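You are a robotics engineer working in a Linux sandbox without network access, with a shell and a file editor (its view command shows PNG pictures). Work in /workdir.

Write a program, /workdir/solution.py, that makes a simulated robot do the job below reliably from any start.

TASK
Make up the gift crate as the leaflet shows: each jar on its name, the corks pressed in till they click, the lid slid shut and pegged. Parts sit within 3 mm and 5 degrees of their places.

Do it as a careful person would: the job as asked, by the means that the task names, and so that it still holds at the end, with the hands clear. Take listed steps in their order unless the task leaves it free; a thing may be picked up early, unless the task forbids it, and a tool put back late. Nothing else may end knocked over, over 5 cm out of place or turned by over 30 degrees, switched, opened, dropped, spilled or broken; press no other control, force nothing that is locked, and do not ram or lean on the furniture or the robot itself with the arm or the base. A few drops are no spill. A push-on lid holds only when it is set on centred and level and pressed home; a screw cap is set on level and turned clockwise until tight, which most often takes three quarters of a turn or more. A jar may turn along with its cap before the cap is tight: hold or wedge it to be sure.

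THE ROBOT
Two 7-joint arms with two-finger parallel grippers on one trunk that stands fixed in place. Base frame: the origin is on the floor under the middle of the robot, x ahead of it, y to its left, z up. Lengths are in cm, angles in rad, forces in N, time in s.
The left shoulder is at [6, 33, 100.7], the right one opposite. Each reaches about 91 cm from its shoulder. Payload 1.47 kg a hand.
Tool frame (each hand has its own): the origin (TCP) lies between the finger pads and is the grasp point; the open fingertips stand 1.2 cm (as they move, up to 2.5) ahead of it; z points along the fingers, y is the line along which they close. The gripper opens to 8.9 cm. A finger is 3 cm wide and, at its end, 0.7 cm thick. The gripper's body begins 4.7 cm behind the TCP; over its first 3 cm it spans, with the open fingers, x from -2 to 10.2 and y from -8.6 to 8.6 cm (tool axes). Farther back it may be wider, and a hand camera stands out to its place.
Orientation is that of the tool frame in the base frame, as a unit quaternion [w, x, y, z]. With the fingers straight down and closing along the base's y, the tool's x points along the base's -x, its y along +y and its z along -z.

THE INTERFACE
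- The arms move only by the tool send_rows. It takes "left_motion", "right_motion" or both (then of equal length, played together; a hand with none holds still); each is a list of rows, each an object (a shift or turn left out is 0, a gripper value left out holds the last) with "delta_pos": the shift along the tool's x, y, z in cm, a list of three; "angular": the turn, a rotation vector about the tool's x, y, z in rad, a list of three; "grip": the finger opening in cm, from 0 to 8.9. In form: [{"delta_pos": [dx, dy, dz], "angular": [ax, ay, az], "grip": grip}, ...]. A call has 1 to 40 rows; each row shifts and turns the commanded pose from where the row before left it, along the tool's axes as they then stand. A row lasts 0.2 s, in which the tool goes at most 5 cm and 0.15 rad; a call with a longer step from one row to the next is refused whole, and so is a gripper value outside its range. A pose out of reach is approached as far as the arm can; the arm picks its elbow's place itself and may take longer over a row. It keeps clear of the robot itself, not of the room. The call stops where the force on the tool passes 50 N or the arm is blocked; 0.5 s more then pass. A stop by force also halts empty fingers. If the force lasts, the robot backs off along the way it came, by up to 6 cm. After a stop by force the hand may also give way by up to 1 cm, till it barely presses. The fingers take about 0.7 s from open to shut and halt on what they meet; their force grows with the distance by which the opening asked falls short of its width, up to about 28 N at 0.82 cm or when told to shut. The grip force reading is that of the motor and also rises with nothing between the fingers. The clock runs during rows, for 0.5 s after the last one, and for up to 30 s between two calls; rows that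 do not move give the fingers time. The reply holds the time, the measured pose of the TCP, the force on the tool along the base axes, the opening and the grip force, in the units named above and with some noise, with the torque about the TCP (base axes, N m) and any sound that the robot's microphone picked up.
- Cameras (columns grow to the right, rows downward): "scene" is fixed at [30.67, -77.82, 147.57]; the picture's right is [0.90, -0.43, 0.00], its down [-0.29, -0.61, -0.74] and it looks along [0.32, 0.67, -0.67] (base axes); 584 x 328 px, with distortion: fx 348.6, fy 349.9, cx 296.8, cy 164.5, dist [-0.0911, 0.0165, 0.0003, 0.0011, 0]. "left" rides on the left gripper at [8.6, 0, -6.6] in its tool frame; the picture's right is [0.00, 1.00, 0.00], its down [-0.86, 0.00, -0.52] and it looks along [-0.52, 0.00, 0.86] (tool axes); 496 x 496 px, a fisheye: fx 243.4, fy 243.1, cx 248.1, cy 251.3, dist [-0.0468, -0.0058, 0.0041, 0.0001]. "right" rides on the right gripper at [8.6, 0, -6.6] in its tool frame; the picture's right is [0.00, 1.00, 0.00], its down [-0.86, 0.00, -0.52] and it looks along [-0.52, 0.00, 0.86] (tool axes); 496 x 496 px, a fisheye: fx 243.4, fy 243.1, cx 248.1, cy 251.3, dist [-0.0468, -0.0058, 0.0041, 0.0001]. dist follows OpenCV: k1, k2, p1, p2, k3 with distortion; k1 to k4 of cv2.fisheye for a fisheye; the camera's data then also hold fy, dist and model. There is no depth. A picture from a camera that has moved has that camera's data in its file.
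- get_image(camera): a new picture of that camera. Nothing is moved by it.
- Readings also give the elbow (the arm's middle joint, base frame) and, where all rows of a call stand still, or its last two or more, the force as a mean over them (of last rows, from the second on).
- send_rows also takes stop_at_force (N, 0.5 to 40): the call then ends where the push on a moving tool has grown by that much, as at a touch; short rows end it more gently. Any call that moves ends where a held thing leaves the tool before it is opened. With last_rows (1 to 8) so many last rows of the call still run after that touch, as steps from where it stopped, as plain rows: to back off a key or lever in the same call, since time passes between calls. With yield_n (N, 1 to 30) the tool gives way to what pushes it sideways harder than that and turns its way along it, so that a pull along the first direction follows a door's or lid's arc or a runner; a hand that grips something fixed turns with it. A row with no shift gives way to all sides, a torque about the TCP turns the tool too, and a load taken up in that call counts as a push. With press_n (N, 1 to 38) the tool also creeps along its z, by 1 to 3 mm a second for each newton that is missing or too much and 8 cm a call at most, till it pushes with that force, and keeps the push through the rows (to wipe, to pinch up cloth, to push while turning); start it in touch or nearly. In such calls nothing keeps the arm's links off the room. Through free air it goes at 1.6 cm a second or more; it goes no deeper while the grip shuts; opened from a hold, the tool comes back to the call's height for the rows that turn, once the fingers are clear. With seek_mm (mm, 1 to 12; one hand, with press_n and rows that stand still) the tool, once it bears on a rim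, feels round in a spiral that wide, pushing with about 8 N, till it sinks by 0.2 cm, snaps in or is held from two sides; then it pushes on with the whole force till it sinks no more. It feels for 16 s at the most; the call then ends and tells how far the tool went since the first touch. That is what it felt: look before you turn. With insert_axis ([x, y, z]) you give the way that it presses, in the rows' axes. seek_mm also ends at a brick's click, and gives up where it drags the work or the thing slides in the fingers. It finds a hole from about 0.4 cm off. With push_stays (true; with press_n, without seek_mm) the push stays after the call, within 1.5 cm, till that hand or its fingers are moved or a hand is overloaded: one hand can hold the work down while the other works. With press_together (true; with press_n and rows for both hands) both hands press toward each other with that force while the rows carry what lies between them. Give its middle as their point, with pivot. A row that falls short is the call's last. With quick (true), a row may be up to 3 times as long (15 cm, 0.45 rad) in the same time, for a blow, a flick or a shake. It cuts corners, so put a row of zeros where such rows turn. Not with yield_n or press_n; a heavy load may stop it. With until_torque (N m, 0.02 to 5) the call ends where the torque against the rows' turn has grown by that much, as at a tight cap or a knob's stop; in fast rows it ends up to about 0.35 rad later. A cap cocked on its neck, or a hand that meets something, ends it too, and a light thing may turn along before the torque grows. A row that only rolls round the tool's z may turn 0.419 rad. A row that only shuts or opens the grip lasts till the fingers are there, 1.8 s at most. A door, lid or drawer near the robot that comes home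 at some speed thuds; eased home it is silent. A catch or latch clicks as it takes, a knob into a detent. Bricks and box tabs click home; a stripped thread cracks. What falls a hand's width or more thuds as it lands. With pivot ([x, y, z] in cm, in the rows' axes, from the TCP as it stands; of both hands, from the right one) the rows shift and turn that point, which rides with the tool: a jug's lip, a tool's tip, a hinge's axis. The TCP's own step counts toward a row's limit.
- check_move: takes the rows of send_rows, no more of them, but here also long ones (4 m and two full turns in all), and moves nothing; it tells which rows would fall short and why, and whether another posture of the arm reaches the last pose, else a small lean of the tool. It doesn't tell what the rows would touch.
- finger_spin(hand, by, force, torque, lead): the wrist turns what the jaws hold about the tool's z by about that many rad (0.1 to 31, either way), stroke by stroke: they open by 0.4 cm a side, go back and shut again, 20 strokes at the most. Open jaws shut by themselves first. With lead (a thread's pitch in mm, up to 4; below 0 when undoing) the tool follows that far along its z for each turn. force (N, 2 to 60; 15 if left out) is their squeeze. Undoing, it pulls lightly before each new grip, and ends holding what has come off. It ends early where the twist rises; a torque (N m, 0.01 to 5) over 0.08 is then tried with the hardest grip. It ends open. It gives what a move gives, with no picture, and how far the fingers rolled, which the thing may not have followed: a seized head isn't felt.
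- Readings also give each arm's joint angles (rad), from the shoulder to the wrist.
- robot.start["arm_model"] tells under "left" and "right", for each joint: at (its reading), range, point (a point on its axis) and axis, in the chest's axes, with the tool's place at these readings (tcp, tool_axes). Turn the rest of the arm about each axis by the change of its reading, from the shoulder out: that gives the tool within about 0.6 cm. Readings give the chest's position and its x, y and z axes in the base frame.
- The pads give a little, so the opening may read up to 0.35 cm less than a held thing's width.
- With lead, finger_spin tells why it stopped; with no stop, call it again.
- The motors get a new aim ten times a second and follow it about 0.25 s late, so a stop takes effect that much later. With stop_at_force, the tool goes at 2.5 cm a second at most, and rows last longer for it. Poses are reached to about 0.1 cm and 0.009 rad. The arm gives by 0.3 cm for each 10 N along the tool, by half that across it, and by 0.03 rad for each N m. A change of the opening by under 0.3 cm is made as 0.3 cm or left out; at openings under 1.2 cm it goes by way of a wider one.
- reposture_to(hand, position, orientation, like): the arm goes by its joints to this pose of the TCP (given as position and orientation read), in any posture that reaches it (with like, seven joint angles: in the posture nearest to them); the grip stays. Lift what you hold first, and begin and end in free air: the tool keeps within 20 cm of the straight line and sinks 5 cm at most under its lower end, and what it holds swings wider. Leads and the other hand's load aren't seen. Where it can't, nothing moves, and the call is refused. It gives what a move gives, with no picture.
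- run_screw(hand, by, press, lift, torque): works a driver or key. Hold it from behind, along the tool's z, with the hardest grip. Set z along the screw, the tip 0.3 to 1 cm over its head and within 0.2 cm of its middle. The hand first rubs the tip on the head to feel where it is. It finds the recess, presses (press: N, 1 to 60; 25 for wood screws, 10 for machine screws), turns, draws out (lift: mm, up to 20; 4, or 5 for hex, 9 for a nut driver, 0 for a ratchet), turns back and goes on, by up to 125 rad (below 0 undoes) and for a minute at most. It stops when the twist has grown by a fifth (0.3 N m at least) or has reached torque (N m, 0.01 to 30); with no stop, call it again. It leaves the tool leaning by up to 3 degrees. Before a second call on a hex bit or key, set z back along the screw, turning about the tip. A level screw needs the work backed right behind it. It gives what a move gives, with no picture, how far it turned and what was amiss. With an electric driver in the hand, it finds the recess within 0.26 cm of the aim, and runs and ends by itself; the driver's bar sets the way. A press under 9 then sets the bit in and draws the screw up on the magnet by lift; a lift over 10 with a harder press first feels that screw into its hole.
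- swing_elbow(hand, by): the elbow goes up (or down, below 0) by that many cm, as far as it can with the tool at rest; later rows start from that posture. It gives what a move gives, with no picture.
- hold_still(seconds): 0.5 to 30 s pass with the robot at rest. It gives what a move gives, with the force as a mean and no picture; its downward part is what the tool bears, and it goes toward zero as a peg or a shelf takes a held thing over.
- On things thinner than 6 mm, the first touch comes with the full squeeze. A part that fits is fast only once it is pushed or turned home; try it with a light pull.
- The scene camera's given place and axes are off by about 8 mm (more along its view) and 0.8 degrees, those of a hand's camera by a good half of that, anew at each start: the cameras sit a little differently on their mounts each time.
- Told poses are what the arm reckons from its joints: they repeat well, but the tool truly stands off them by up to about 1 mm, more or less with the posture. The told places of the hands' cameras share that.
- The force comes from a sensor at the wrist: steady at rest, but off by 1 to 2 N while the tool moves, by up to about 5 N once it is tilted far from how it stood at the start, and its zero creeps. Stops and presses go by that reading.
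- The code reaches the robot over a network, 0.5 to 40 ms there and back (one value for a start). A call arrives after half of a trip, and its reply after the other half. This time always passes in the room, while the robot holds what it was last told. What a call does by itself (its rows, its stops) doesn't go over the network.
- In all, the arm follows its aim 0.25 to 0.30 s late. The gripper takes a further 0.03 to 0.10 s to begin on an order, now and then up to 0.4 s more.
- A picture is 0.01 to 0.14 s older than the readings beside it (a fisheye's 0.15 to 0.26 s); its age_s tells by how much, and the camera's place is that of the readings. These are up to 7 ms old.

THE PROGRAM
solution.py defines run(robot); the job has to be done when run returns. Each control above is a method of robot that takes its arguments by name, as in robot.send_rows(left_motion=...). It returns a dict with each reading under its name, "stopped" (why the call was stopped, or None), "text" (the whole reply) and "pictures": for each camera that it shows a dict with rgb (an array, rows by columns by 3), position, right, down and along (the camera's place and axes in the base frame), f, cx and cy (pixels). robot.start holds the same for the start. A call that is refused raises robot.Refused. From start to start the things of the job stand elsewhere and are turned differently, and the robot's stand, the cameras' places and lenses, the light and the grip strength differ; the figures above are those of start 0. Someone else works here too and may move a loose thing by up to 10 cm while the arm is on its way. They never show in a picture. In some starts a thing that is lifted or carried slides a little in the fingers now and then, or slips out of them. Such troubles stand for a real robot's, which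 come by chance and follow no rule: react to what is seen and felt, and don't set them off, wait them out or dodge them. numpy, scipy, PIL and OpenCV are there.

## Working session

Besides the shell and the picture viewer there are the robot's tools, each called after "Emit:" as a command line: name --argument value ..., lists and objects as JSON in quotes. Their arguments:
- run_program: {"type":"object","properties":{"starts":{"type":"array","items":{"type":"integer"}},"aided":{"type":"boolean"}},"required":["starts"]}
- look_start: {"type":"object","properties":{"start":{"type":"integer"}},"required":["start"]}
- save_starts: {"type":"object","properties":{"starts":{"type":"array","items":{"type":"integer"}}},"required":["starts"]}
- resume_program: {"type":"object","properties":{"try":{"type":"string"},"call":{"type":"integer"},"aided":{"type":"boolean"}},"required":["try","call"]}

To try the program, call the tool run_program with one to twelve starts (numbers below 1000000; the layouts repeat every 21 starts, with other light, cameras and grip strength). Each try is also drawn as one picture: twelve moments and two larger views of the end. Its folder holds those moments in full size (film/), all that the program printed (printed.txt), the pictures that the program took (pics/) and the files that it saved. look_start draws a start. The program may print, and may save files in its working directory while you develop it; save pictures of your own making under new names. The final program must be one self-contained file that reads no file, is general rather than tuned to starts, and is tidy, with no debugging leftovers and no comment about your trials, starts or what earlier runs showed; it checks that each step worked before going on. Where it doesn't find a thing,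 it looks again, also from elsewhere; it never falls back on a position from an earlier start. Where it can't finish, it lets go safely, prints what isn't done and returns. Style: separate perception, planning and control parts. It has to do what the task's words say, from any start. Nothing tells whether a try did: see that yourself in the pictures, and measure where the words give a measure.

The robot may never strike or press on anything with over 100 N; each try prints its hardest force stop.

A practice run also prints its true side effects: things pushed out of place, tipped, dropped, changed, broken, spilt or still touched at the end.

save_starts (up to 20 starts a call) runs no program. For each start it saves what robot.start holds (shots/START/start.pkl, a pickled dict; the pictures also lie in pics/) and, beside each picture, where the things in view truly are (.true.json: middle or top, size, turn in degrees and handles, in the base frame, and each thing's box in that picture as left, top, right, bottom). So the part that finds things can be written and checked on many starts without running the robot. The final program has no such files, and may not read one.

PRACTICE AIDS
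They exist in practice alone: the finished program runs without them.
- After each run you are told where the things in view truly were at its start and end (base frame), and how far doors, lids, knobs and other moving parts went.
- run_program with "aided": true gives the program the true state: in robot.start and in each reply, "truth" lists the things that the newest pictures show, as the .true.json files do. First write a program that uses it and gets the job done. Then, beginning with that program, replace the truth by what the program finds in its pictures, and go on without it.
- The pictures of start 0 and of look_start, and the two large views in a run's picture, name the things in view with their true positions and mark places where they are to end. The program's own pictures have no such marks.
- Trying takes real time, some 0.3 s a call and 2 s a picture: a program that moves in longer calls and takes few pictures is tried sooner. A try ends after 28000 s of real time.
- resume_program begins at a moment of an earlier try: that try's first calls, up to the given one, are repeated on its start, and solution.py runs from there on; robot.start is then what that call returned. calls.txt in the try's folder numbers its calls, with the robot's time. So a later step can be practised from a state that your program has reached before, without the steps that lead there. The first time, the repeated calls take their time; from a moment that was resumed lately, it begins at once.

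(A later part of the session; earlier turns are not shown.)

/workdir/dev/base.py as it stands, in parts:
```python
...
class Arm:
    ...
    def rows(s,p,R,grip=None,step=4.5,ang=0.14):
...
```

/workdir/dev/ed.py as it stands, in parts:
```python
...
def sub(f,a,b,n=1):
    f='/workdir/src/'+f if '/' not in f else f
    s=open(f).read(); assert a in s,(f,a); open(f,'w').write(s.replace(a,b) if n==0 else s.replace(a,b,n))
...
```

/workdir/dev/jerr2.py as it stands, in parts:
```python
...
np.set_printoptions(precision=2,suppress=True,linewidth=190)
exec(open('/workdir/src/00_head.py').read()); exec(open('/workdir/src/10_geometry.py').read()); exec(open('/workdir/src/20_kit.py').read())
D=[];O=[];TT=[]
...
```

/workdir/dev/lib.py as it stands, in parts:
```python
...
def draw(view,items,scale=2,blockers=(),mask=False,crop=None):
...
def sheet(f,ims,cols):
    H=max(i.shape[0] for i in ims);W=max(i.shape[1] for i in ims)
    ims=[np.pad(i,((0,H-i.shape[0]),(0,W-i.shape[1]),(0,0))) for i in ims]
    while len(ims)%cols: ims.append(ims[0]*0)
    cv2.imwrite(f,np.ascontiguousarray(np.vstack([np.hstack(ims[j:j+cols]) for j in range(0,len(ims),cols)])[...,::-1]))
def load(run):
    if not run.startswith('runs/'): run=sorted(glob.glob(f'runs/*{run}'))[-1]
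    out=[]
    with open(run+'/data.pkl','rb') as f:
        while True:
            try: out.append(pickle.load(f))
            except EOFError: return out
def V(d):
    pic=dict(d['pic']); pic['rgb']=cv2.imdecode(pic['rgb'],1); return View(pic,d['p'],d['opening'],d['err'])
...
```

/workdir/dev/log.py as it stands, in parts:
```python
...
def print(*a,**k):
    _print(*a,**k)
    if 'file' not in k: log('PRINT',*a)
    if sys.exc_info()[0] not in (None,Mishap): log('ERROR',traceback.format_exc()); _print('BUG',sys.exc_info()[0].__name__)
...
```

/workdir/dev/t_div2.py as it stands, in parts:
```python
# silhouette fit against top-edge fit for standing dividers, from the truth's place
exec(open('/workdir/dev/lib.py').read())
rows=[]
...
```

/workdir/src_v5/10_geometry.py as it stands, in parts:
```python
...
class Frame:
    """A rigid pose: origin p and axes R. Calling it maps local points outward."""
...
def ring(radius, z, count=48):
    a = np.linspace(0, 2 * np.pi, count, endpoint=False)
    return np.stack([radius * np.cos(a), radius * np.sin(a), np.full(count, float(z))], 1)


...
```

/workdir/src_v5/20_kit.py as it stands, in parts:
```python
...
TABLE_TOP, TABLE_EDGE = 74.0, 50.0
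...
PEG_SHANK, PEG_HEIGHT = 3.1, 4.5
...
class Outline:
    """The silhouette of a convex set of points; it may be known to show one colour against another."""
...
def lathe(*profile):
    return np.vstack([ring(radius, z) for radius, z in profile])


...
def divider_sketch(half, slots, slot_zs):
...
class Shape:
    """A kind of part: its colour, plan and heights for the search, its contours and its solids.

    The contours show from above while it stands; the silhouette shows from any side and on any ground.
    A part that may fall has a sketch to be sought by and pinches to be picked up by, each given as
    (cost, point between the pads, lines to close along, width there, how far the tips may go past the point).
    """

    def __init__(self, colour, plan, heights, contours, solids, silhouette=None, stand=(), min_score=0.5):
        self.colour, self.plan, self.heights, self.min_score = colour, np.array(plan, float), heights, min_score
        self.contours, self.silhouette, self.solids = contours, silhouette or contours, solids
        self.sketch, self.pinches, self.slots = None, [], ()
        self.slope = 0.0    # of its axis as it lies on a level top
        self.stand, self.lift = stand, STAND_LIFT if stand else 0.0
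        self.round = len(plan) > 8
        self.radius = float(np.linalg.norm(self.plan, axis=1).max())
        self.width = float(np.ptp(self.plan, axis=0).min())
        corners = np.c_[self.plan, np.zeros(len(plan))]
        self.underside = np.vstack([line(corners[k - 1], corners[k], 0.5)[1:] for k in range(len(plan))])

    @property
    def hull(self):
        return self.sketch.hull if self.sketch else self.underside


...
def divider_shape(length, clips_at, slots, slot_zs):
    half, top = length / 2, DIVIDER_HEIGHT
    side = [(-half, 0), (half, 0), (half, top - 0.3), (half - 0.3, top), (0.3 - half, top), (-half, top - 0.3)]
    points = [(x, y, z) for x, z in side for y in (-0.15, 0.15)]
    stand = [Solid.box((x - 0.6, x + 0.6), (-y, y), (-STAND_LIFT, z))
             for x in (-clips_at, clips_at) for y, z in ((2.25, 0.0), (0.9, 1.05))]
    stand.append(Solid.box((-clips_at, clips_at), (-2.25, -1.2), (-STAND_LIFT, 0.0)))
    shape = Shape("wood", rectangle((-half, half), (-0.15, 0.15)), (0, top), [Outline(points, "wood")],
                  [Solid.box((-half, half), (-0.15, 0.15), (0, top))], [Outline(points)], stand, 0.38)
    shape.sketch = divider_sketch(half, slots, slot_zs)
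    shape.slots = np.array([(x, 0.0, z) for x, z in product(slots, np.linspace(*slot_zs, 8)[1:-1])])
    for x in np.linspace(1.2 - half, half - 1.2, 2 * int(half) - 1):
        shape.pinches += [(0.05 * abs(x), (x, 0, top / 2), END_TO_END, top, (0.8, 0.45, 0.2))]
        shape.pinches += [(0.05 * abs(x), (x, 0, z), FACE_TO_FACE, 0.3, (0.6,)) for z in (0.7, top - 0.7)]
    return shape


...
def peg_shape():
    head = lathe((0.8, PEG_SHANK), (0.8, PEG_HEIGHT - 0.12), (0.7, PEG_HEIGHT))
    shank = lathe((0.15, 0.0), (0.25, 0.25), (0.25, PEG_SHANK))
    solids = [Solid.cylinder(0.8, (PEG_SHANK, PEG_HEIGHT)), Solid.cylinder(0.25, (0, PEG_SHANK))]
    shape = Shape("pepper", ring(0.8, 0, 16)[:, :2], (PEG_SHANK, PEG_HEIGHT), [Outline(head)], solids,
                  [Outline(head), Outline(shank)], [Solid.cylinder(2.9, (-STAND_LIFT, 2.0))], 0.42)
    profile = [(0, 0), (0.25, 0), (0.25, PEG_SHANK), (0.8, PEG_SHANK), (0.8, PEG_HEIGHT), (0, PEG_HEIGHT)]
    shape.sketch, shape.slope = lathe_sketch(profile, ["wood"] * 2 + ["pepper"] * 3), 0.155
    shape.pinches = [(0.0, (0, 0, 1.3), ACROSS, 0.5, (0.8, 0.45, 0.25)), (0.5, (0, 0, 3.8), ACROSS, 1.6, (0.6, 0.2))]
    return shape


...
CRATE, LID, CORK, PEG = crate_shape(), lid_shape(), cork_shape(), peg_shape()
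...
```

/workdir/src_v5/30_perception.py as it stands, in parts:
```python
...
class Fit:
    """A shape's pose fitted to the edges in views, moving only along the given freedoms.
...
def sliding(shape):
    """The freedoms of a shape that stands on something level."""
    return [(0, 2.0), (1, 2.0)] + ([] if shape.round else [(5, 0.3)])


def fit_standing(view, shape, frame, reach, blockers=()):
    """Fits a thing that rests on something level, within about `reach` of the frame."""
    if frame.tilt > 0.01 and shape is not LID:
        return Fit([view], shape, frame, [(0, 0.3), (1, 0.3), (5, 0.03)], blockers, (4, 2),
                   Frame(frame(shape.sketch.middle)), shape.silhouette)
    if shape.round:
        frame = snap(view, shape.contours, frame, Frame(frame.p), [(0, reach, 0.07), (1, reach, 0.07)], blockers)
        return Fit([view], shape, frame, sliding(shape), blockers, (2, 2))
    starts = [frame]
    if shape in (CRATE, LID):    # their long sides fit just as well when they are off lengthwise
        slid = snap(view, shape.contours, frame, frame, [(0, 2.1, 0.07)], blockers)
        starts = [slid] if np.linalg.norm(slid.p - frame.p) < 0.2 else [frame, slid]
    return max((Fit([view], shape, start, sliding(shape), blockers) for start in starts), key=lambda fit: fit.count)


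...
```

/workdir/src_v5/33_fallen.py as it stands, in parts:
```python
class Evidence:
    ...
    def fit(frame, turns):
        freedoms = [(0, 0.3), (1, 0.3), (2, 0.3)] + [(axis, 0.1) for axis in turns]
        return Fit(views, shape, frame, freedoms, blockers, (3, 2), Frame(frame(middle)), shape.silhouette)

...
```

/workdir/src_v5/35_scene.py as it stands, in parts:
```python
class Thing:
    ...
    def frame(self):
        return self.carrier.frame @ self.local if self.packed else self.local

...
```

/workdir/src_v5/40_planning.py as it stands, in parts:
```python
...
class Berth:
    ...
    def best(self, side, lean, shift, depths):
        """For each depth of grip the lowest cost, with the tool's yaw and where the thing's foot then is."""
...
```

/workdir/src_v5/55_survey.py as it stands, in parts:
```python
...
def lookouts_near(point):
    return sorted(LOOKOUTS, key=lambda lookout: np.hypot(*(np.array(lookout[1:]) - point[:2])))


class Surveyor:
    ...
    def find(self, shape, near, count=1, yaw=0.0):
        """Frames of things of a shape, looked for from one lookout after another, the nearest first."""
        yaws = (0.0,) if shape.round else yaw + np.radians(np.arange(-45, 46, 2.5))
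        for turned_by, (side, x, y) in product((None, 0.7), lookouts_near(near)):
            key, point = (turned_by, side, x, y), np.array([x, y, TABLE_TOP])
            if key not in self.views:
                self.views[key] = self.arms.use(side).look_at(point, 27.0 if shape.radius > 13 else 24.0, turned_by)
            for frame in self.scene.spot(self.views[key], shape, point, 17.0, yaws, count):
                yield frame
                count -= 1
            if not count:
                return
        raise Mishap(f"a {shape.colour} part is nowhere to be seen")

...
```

```bash
cd /workdir; cat > /tmp/e.py <<'EOF'
exec(open('/workdir/dev/ed.py').read())
sub('20_kit.py','''    The contours show from above while it stands; the silhouette shows from any side and on any ground.
''','''    The contours show from above while it stands; the silhouette shows from any side and on any ground.
    A thin part also has a crest, the border of its top face.
''')
sub('20_kit.py','self.sketch, self.pinches, self.slots = None, [], ()','self.sketch, self.crest, self.pinches, self.slots = None, None, [], ()')
sub('20_kit.py','''    shape.sketch = divider_sketch(half, slots, slot_zs)
''','''    ends = ((half - 0.3, top), (half, top - 0.1))
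    shape.crest = [Outline([(sign * x, y, z) for (x, z), sign, y in product(ends, (-1, 1), (-0.15, 0.15))], "wood")]
    shape.sketch = divider_sketch(half, slots, slot_zs)
''')
sub('30_perception.py','''    return max((Fit([view], shape, start, sliding(shape), blockers) for start in starts), key=lambda fit: fit.count)
''','''    best = max((Fit([view], shape, start, sliding(shape), blockers) for start in starts), key=lambda fit: fit.count)
    if shape.crest and best.share < 0.75:    # seen almost edge-on, a shaded face blends into its own shadow
        crest = Fit([view], shape, frame, sliding(shape), blockers, contours=shape.crest)
        return crest if crest.share > 0.75 and not crest.hidden else best
    return best
''')
sub('55_survey.py','''        for turned_by, (side, x, y) in product((None, 0.7), lookouts_near(near)):
            key, point = (turned_by, side, x, y), np.array([x, y, TABLE_TOP])
''','''        for (turned_by, aside), (side, x, y) in product(((None, 0.0), (0.7, 2.0)), lookouts_near(near)):
            key, point = (turned_by, side, x, y), np.array([x, y + aside, TABLE_TOP])
''')
EOF
python /tmp/e.py; python dev/t_112.py | head -5
python - <<'EOF'
import glob,re,numpy as np,collections
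np.set_printoptions(precision=2,suppress=True,linewidth=170)
S=collections.defaultdict(list)
for r in sorted(glob.glob('/workdir/runs/0[23][125679]_*')):
    if int(r.split('/')[-1][:3]) not in (26,27,31,32,35): continue
    wh=''
    for l in open(r+'/log.txt'):
        if ' PIC ' in l: wh=re.sub(r':\d+','',l.split()[4]).split('>')
        m=re.match(r'\s+fit (\w+) .* n(\d+) sh([\d.]+) dbt([\d.]+)(?: (.*) err \[(.*)\])?',l)
        if m:
            e=np.linalg.norm([float(x) for x in m[6].split()]) if m[6] else 0
            ctx='survey' if 'survey' in wh else 'take' if 'take' in wh else 'measure' if 'measure_jar' in wh else 'glance' if 'glance' in wh else 'hold' if 'check_hold' in wh else 'other'
            if e<0.5 and int(m[2])>=14: S[(m[1],ctx)].append(float(m[3]))
for k in sorted(S):
    a=np.array(S[k])
    if len(a)>20: print(k,len(a),np.percentile(a,[0,2,10,50]),'low %.3f'%(a<0.62).mean())
EOF
grep -n "PIC.*survey\|fit " runs/032_start91/log.txt | sed -n '/survey/,$p' | head -40 | cut -c1-150
```

```text
[-0.191  0.173  0.161 -0.01   0.002 -0.007] [71.302 -3.06  73.988] 0.9921875
067 score 0.62 [ 58.048 -33.152] 0.04 share 1.00 72 [0.088 0.016 0.004] [ 58.061 -33.175] 0.025
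067 score 0.53 [ 58.048 -28.752] 0.04 share 1.00 57 [0.09  0.025 0.007] [ 58.116 -28.721] 0.024
067 score 0.53 [ 58.048 -37.552] 0.04 share 0.93 67 [0.056 0.016 0.005] [ 58.152 -37.535] 0.027
067 score 0.30 [ 73.848 -31.352] -0.79 share 0.11 5 [0.984 0.993 0.229] [ 73.568 -31.549] -0.772
('chilli2', 'glance') 61 [0.8  0.82 0.87 0.96] low 0.000
('chilli2', 'measure') 56 [0.27 0.53 0.86 0.94] low 0.054
('chilli2', 'other') 111 [0.47 0.55 0.83 0.96] low 0.036
('chilli2', 'survey') 50 [0.91 0.91 0.92 0.98] low 0.000
('chilli2', 'take') 56 [0.71 0.71 0.74 0.82] low 0.000
('cork2', 'glance') 185 [0.19 0.82 1.   1.  ] low 0.005
('cork2', 'measure') 419 [0.45 0.49 0.9  0.96] low 0.048
('cork2', 'other') 379 [0.37 0.48 0.68 0.93] low 0.084
('cork2', 'survey') 200 [0.94 1.   1.   1.  ] low 0.000
('cork2', 'take') 254 [0.17 0.52 0.86 0.96] low 0.031
('honey2', 'glance') 54 [0.86 0.91 1.   1.  ] low 0.000
('honey2', 'measure') 115 [0.98 0.98 0.98 1.  ] low 0.000
('honey2', 'other') 49 [0.65 0.76 0.8  0.98] low 0.000
('honey2', 'survey') 50 [0.9  0.94 0.96 1.  ] low 0.000
('honey2', 'take') 54 [0.79 0.84 0.96 1.  ] low 0.000
('juniper2', 'glance') 76 [0.72 0.73 0.78 0.85] low 0.000
('juniper2', 'measure') 69 [0.68 0.8  0.85 0.92] low 0.000
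('juniper2', 'other') 84 [0.55 0.59 0.67 0.89] low 0.036
('juniper2', 'survey') 50 [0.78 0.82 0.84 0.89] low 0.000
('juniper2', 'take') 72 [0.27 0.58 0.64 0.76] low 0.042
('olive2', 'glance') 57 [0.47 0.8  0.89 1.  ] low 0.018
('olive2', 'measure') 113 [0.76 0.76 0.82 0.94] low 0.000
('olive2', 'other') 154 [0.65 0.68 0.8  0.88] low 0.000
('olive2', 'survey') 50 [0.74 0.8  0.92 0.94] low 0.000
('olive2', 'take') 56 [0.62 0.64 0.74 0.88] low 0.000
('pepper1', 'glance') 72 [0.62 0.65 0.74 1.  ] low 0.000
('pepper1', 'hold') 73 [0.89 0.95 0.98 1.  ] low 0.000
('pepper1', 'other') 66 [0.18 0.2  0.61 0.88] low 0.106
('pepper1', 'survey') 106 [0.45 0.53 0.74 0.96] low 0.057
('pepper1', 'take') 81 [0.62 0.67 0.75 0.83] low 0.000
('pepper2', 'glance') 53 [1. 1. 1. 1.] low 0.000
('pepper2', 'measure') 101 [0.94 0.96 0.98 1.  ] low 0.000
('pepper2', 'other') 62 [0.65 0.78 0.88 0.98] low 0.000
('pepper2', 'survey') 50 [0.86 0.92 0.94 0.98] low 0.000
('pepper2', 'take') 52 [0.74 0.76 0.84 0.93] low 0.000
('pesto2', 'glance') 58 [0.79 0.81 1.   1.  ] low 0.000
('pesto2', 'measure') 154 [0.9  0.94 0.96 1.  ] low 0.000
('pesto2', 'other') 162 [0.66 0.68 0.84 0.98] low 0.000
('pesto2', 'survey') 50 [0.8  0.8  0.9  0.96] low 0.000
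('pesto2', 'take') 57 [0.66 0.71 0.74 0.88] low 0.000
('saffron2', 'glance') 106 [0.49 0.59 0.81 0.95] low 0.028
('saffron2', 'measure') 67 [0.81 0.86 0.87 0.94] low 0.000
('saffron2', 'other') 377 [0.05 0.08 0.19 0.73] low 0.377
('saffron2', 'survey') 50 [0.84 0.86 0.89 0.96] low 0.000
('saffron2', 'take') 102 [0.6  0.65 0.77 0.86] low 0.010
('salt2', 'glance') 58 [0.25 0.74 0.88 0.96] low 0.017
('salt2', 'measure') 76 [0.73 0.75 0.83 0.95] low 0.000
('salt2', 'other') 298 [0.12 0.18 0.34 0.55] low 0.594
('salt2', 'survey') 50 [0.83 0.89 0.93 0.98] low 0.000
('salt2', 'take') 50 [0.25 0.73 0.8  0.87] low 0.020
('wood13', 'glance') 49 [1. 1. 1. 1.] low 0.000
('wood13', 'hold') 52 [0.66 0.7  0.75 0.83] low 0.000
('wood13', 'survey') 49 [0.63 0.64 0.78 0.98] low 0.000
('wood13', 'take') 54 [0.88 0.91 0.98 1.  ] low 0.000
('wood15', 'glance') 46 [0.93 0.99 1.   1.  ] low 0.000
('wood15', 'hold') 41 [0.67 0.74 0.78 0.87] low 0.000
('wood15', 'other') 187 [0.5  0.81 0.93 0.98] low 0.005
('wood15', 'survey') 72 [1. 1. 1. 1.] low 0.000
('wood15', 'take') 45 [0.68 0.78 0.84 0.91] low 0.000
('wood16', 'glance') 522 [0.51 0.78 0.92 0.98] low 0.015
('wood16', 'measure') 1366 [0.44 0.69 0.91 0.98] low 0.017
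('wood16', 'other') 2731 [0.3  0.8  0.92 0.98] low 0.012
('wood16', 'take') 55 [0.9  0.93 0.95 0.99] low 0.000
('wood6', 'glance') 152 [0.98 0.98 0.98 1.  ] low 0.000
('wood6', 'hold') 171 [0.56 0.64 0.68 0.81] low 0.018
('wood6', 'other') 82 [0.27 0.29 0.34 0.54] low 0.622
('wood6', 'survey') 160 [0.49 0.53 0.65 0.88] low 0.069
('wood6', 'take') 164 [0.48 0.64 0.88 1.  ] low 0.024
81:#37 PIC 12 l survey:2042>look_at:1895>look:1890 
83:#39 PIC 13 l survey:2052>find:1937>look_at:1895>look:1890 
85:#41 PIC 14 l survey:2052>find:1937>look_at:1895>look:1890 
86:   fit pesto2 [75.48 39.3  74.  ] y0.0 t0.0 moved [0.   0.01 0.  ] n40 sh0.80 dbt0.04 pesto jar err [0.08 0.1 ]
87:   fit olive2 [78.61 29.3  74.  ] y0.0 t0.0 moved [-0.01 -0.01  0.  ] n48 sh0.96 dbt0.03 olive jar err [ 0.01 -0.1 ]
88:   fit pepper2 [79.33 21.2  74.  ] y0.0 t0.0 moved [-0.02 -0.02  0.  ] n49 sh0.98 dbt0.03 pepper jar err [ 0.03 -0.  ]
89:   fit honey2 [78.51 15.2  74.  ] y0.0 t0.0 moved [ 0.03 -0.02  0.  ] n49 sh0.98 dbt0.02 honey jar err [ 0.01 -0.  ]
90:   fit chilli2 [71.07 30.85 74.  ] y0.0 t0.0 moved [-0.01 -0.02  0.  ] n83 sh0.98 dbt0.02 chilli jar err [0.07 0.05]
91:   fit juniper2 [70.71 21.72 74.  ] y0.0 t0.0 moved [-0.03  0.05  0.  ] n79 sh0.93 dbt0.02 juniper jar err [0.01 0.02]
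92:   fit saffron2 [70.05 15.56 74.  ] y0.0 t0.0 moved [-0.02  0.02  0.  ] n85 sh1.00 dbt0.02 saffron jar err [-0.05  0.06]
93:   fit salt2 [90.06 19.37 74.  ] y0.0 t0.0 moved [-0.32 -0.26  0.  ] n14 sh0.33 dbt0.09 pepper jar err [10.76 -1.83]
95:#43 PIC 15 l survey:2052>find:1937>look_at:1895>look:1890 
96:   fit salt2 [66.92 37.58 74.  ] y0.0 t0.0 moved [-0.02  0.04  0.  ] n84 sh0.99 dbt0.02 salt jar err [ 0.02 -0.02]
98:#45 PIC 16 l survey:2052>find:1937>look_at:1895>look:1890 
99:   fit cork2 [54.95 21.84 74.  ] y0.0 t0.0 moved [-0.05 -0.03  0.  ] n50 sh1.00 dbt0.02 
100:   fit cork2 [59.07 15.34 74.  ] y0.0 t0.0 moved [0. 0. 0.] n50 sh1.00 dbt0.02 
101:   fit cork2 [59.59 31.74 74.  ] y0.0 t0.0 moved [-0.01  0.01  0.  ] n50 sh1.00 dbt0.03 
102:   fit cork2 [60.28 39.36 74.  ] y0.0 t0.0 moved [0.01 0.03 0.  ] n50 sh1.00 dbt0.02 
105:#48 PIC 17 r survey:2052>find:1937>look_at:1895>look:1890 
106:   fit wood15 [ 75.19 -40.37  74.  ] y-93.8 t0.0 moved [ 0.04 -0.06  0.  ] n359 sh1.00 dbt0.02 sliding lid err [-0.01  0.03]
108:#50 PIC 18 r survey:2052>find:1937>look_at:1895>look:1890 
109:   fit wood13 [55.76 -1.74 74.4 ] y-90.9 t0.0 moved [-0.08  0.41  0.  ] n129 sh1.00 dbt0.13 long divider err [-0.14  0.06]
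111:#52 PIC 19 r survey:2052>find:1937>look_at:1895>look:1890 
112:   fit wood6 [ 58.04 -33.18  74.4 ] y1.1 t0.0 moved [-0.01 -0.03  0.  ] n72 sh1.00 dbt0.07 short divider err [-0.06  0.02]
113:   fit wood6 [ 59.19 -28.4   74.4 ] y4.5 t0.0 moved [1.34 0.35 0.  ] n24 sh0.33 dbt0.22 short divider err [1.19 0.4 ]
114:   fit wood6 [ 58.17 -37.57  74.4 ] y1.4 t0.0 moved [ 0.12 -0.01  0.  ] n66 sh0.92 dbt0.05 short divider err [-0.03  0.03]
116:#54 PIC 20 r survey:2052>find:1937>look_at:1895>look:1890 
118:#56 PIC 21 r survey:2052>find:1937>look_at:1895>look:1890 
121:#59 PIC 22 l survey:2052>find:1937>look_at:1895>look:1890 
124:#62 PIC 23 r survey:2052>find:1937>look_at:1895>look:1890 
125:   fit wood6 [ 57.96 -28.79  74.4 ] y1.1 t0.0 moved [ 0.12 -0.04  0.  ] n53 sh0.74 dbt0.09 short divider err [-0.04  0.01]
126:   fit pepper1 [ 55.58 -46.95  74.4 ] y0.0 t0.0 moved [0.02 0.01 0.  ] n73 sh0.97 dbt0.02 lid peg err [-0.02  0.05]
127:   fit pepper1 [ 59.18 -44.79  74.4 ] y0.0 t0.0 moved [0.09 0.1  0.  ] n52 sh0.69 dbt0.02 lid peg err [0.18 0.21]
131:   fit wood16 [71.37 -3.14 74.  ] y-84.7 t0.0 moved [-0.03  0.03  0.  ] n501 sh0.99 dbt0.01 gift crate err [-0.09  0.06]
135:   fit wood13 [55.86 -1.78 74.4 ] y-90.9 t0.0 moved [ 0.09 -0.04  0.  ] n115 sh1.00 dbt0.11 long divider err [-0.04  0.02]
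139:   fit wood13 [55.82 -1.78 74.4 ] y-91.0 t0.0 moved [-0.04  0.01  0.  ] n112 sh1.00 dbt0.07 long divider err [-0.08  0.02]
146:   fit wood16 [71.41 -3.15 74.  ] y-84.8 t0.0 moved [ 0.04 -0.01  0.  ] n347 sh0.98 dbt0.01 gift crate err [-0.06  0.05]
149:   fit wood13 [71.38 -3.27 82.83] y-101.5 t0.5 moved [0.   0.01 0.06] n109 sh0.91 dbt0.04 long divider err [-0.03 -0.08]
154:   fit wood16 [71.39 -3.17 74.  ] y-84.8 t0.0 moved [-0.01 -0.02  0.  ] n303 sh0.98 dbt0.01 gift crate err [-0.07  0.03]
165:   fit wood6 [ 58.23 -33.15  74.4 ] y1.2 t0.0 moved [0.19 0.03 0.  ] n64 sh0.98 dbt0.08 short divider err [0.13 0.05]
```

```bash
cd /workdir; cat > dev/t_peg.py <<'EOF'
exec(open('/workdir/dev/lib.py').read())
ims=[];rows=[]
for run in sys.argv[1:]:
    for d in load(run):
        if d['side']!='right' or not d['truth'] or d['hold'] or not any(w in d['where'] for w in ('survey','set_peg')) or 'seek' in d['where']: continue
        v=None
        for t in d['truth']:
            if 'peg' in t['name'] and t['centre'][2]<77 and t['tilt']<2 and t['centre'][0]<64:
                v=v or V(d)
                if np.linalg.norm(v.eye.p[:2]-t['centre'][:2])>(12 if 'take' in d['where'] else 9): continue
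                f=fit_standing(v,PEG,Frame((*t['centre'][:2],74.4)),0.6)
                rows.append((f.share,np.linalg.norm(f.frame.p[:2]-t['centre'][:2])))
                if f.share<0.66 and len(ims)<18:
                    im=draw(v,[(PEG,f.frame)],6,crop=(f.frame((0,0,4)),100)).copy(); cv2.putText(im,'%s %.2f e%.2f'%(run[-2:],*rows[-1]),(3,15),0,0.5,(255,255,0)); ims.append(im)
A=np.array(rows); print(len(A),np.percentile(A[:,0],[0,2,10,50]),np.percentile(A[:,1],[50,90,98,100]))
sheet('v/a.png',ims,6)
EOF
python dev/t_peg.py runs/0{26,31,32,35}_*
```

```text
258 [0.467 0.537 0.72  0.889] [0.075 0.166 0.231 0.296]
```

View /workdir/v/a.png

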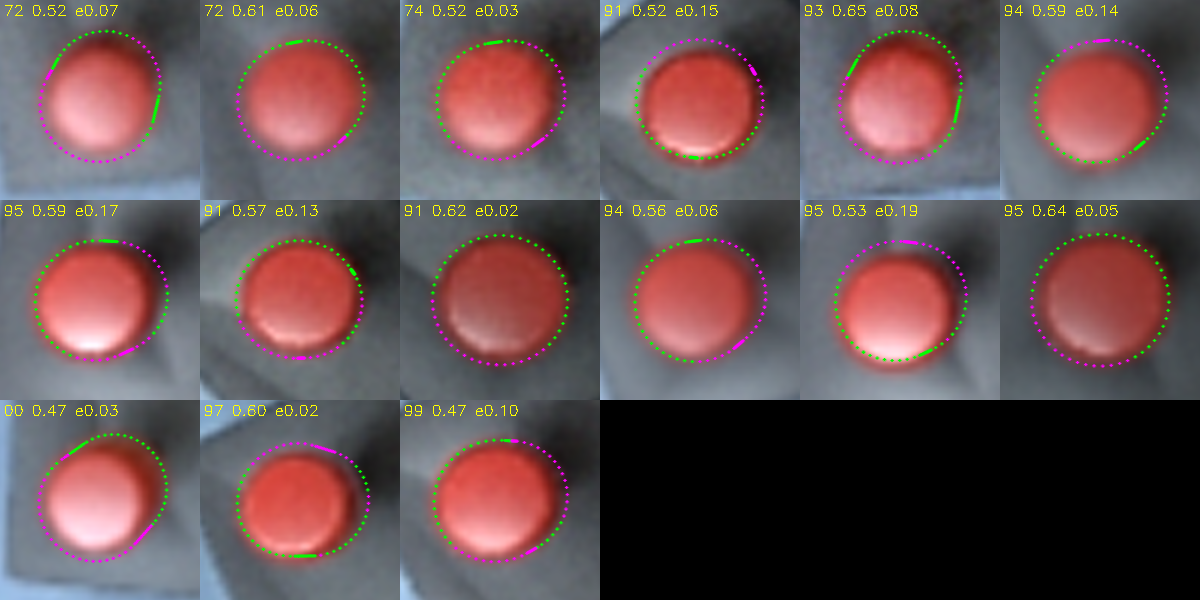

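```bash
cd /workdir; cat > dev/t_peg2.py <<'EOF'
exec(open('/workdir/dev/lib.py').read())
import copy
def variant(r,inside,outside,crest=False):
    s=copy.copy(PEG); head=lathe((r,PEG_SHANK),(r,PEG_HEIGHT-0.12),(r-0.1,PEG_HEIGHT))
    if crest: head=ring(r,PEG_HEIGHT-0.1)
    s.contours=[Outline(head,inside,outside)]; return s
Vs={'now':PEG,'r75':variant(0.75,None,None),'tab':variant(0.8,'pepper','table'),'oli':variant(0.8,'pepper','olive'),'lab':variant(0.8,'pepper','label'),'oli75':variant(0.75,'pepper','olive'),'tab75':variant(0.75,'pepper','table'),'top':variant(0.75,None,None,True)}
rows=[]
for run in sys.argv[1:]:
    for d in load(run):
        if d['side']!='right' or not d['truth'] or d['hold'] or not any(w in d['where'] for w in ('survey','set_peg')) or 'seek' in d['where']: continue
        v=None
        for t in d['truth']:
            if 'peg' in t['name'] and t['centre'][2]<77 and t['tilt']<2 and t['centre'][0]<64:
                v=v or V(d)
                if np.linalg.norm(v.eye.p[:2]-t['centre'][:2])>(12 if 'take' in d['where'] else 9): continue
                r=[]
                for s in Vs.values():
                    f=fit_standing(v,s,Frame((*t['centre'][:2],74.4)),0.6); r.append((f.share,np.linalg.norm(f.frame.p[:2]-t['centre'][:2])))
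                rows.append(r)
A=np.array(rows)
for k,n in enumerate(Vs): print('%6s'%n,np.percentile(A[:,k,0],[0,2,10,50]),np.percentile(A[:,k,1],[50,90,98,100]))
EOF
python dev/t_peg2.py runs/0{26,31,32,35}_*
```

```text
   now [0.467 0.537 0.72  0.889] [0.075 0.166 0.231 0.296]
   r75 [0.653 0.792 0.833 0.965] [0.072 0.144 0.235 0.31 ]
   tab [0.727 0.762 0.813 1.   ] [0.077 0.162 0.254 0.32 ]
   oli [0.296 0.362 0.449 0.8  ] [0.09  0.207 0.284 0.712]
   lab [0.187 0.312 0.436 0.72 ] [0.119 0.243 0.347 0.437]
 oli75 [0.286 0.417 0.478 0.903] [0.081 0.174 0.269 0.736]
 tab75 [0.847 0.946 1.    1.   ] [0.077 0.15  0.24  0.303]
   top [0.    0.577 0.66  0.951] [0.082 0.175 0.264 0.329]
```

```bash
cd /workdir; cat > /tmp/e.py <<'EOF'
exec(open('/workdir/dev/ed.py').read())
sub('20_kit.py','''    shape = Shape("pepper", ring(0.8, 0, 16)[:, :2], (PEG_SHANK, PEG_HEIGHT), [Outline(head)], solids,
''','''    red = Outline(lathe((0.75, PEG_SHANK), (0.75, PEG_HEIGHT - 0.12), (0.65, PEG_HEIGHT)), "pepper")
    shape = Shape("pepper", ring(0.8, 0, 16)[:, :2], (PEG_SHANK, PEG_HEIGHT), [red], solids,
''')
EOF
python /tmp/e.py; dev/b.sh; python dev/lint.py; awk 'length>120' solution.py | wc -l
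cat > dev/endview.py <<'EOF'
# for clean runs: the last picture of the open, full crate and the final large views, side by side
import sys,glob,os,json,cv2,numpy as np
out=[]
for run in sys.argv[1:]:
    P=sorted(glob.glob(run+'/pics/*.png'),key=lambda f:int(os.path.basename(f).split('_')[0]))
    pos=[json.load(open(f[:-4]+'.json'))['position'] for f in P]
    # the first look at the lid on the table after the jars: the look before it shows the full crate
    k=max(i for i,p in enumerate(pos) if 'right' in P[i] and p[0]>66 and p[1]<-29 and abs(p[2]-96)<0.6 and pos[i-1][1]>-20 and abs(pos[i-1][2]-96)<0.6) if any('right' in P[i] and p[0]>66 and p[1]<-29 and abs(p[2]-96)<0.6 and pos[i-1][1]>-20 and abs(pos[i-1][2]-96)<0.6 for i,p in enumerate(pos)) else len(P)
    a=cv2.imread(P[k-1])[170:450,30:466]
    f=cv2.imread(run+'/film.png'); b=cv2.resize(f[620:980,0:640],(498,280),interpolation=cv2.INTER_AREA)
    cv2.putText(a,run.split('start')[1]+' '+os.path.basename(P[k-1])[:-4],(5,18),0,0.6,(0,255,255),2)
    out.append(a)
while len(out)%3: out.append(out[0]*0)
cv2.imwrite('v/a.png',np.vstack([np.hstack(out[j:j+3]) for j in range(0,len(out),3)]))
EOF
python dev/endview.py runs/047_start{41,62,105,106,108,109,110,111,112,113,114}
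```

```text
unused []
undefined set()
trace {'eye'}
0
```

View /workdir/v/a.png

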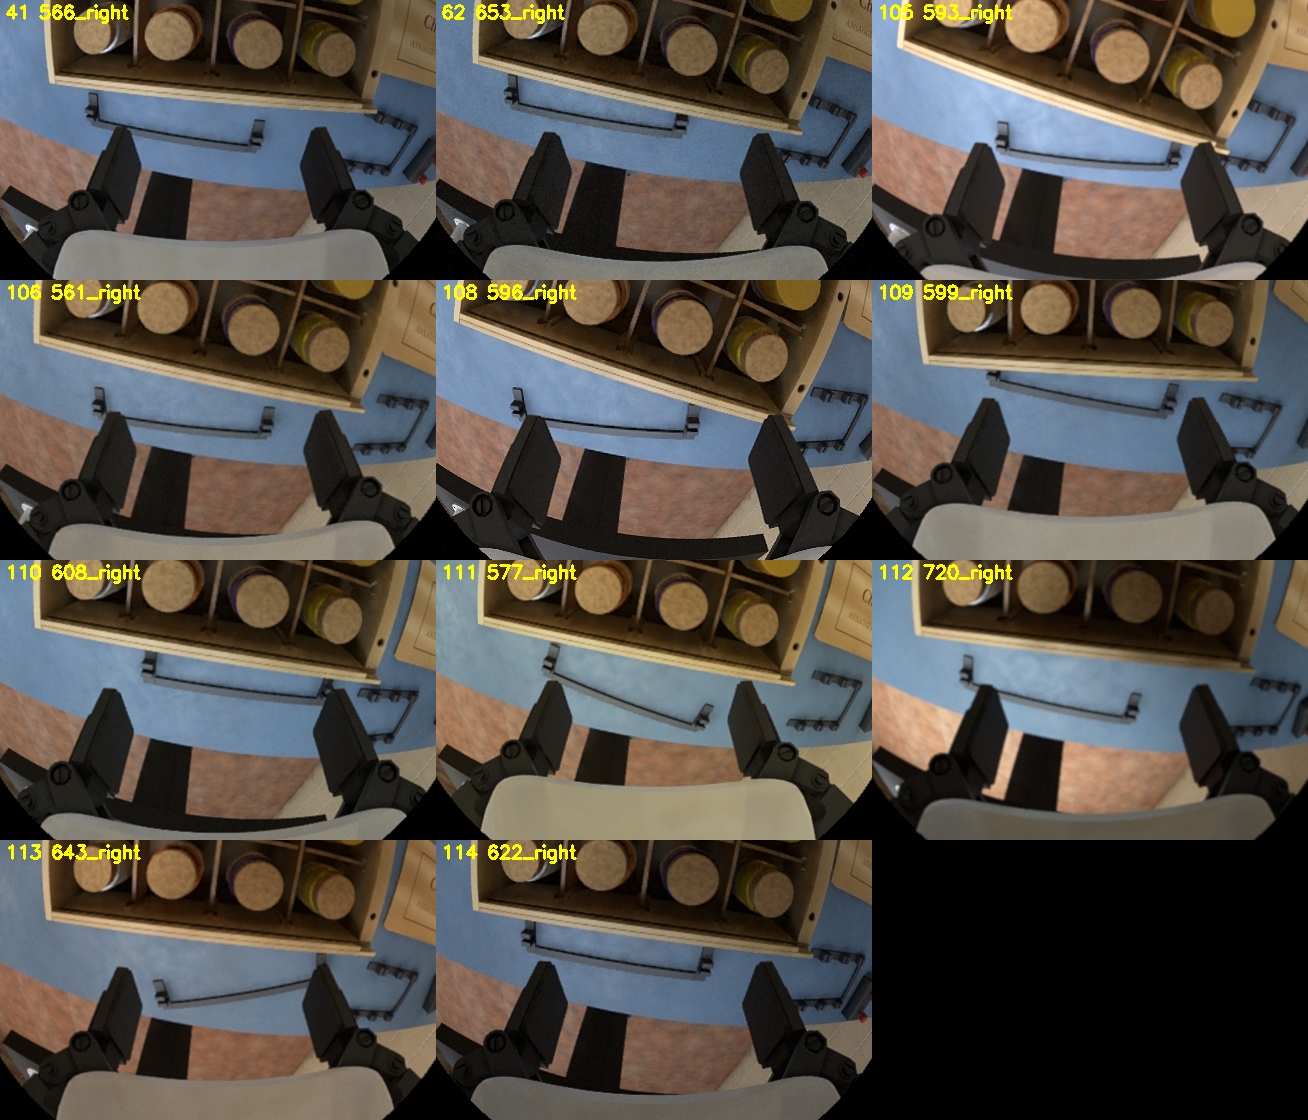

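```bash
cd /workdir; sed -i 's/\[170:450,30:466\]/[40:300,30:466]/' dev/endview.py; python dev/endview.py runs/047_start{41,62,105,106,108,109,110,111,112,113,114}
```

```text
(no output)
```

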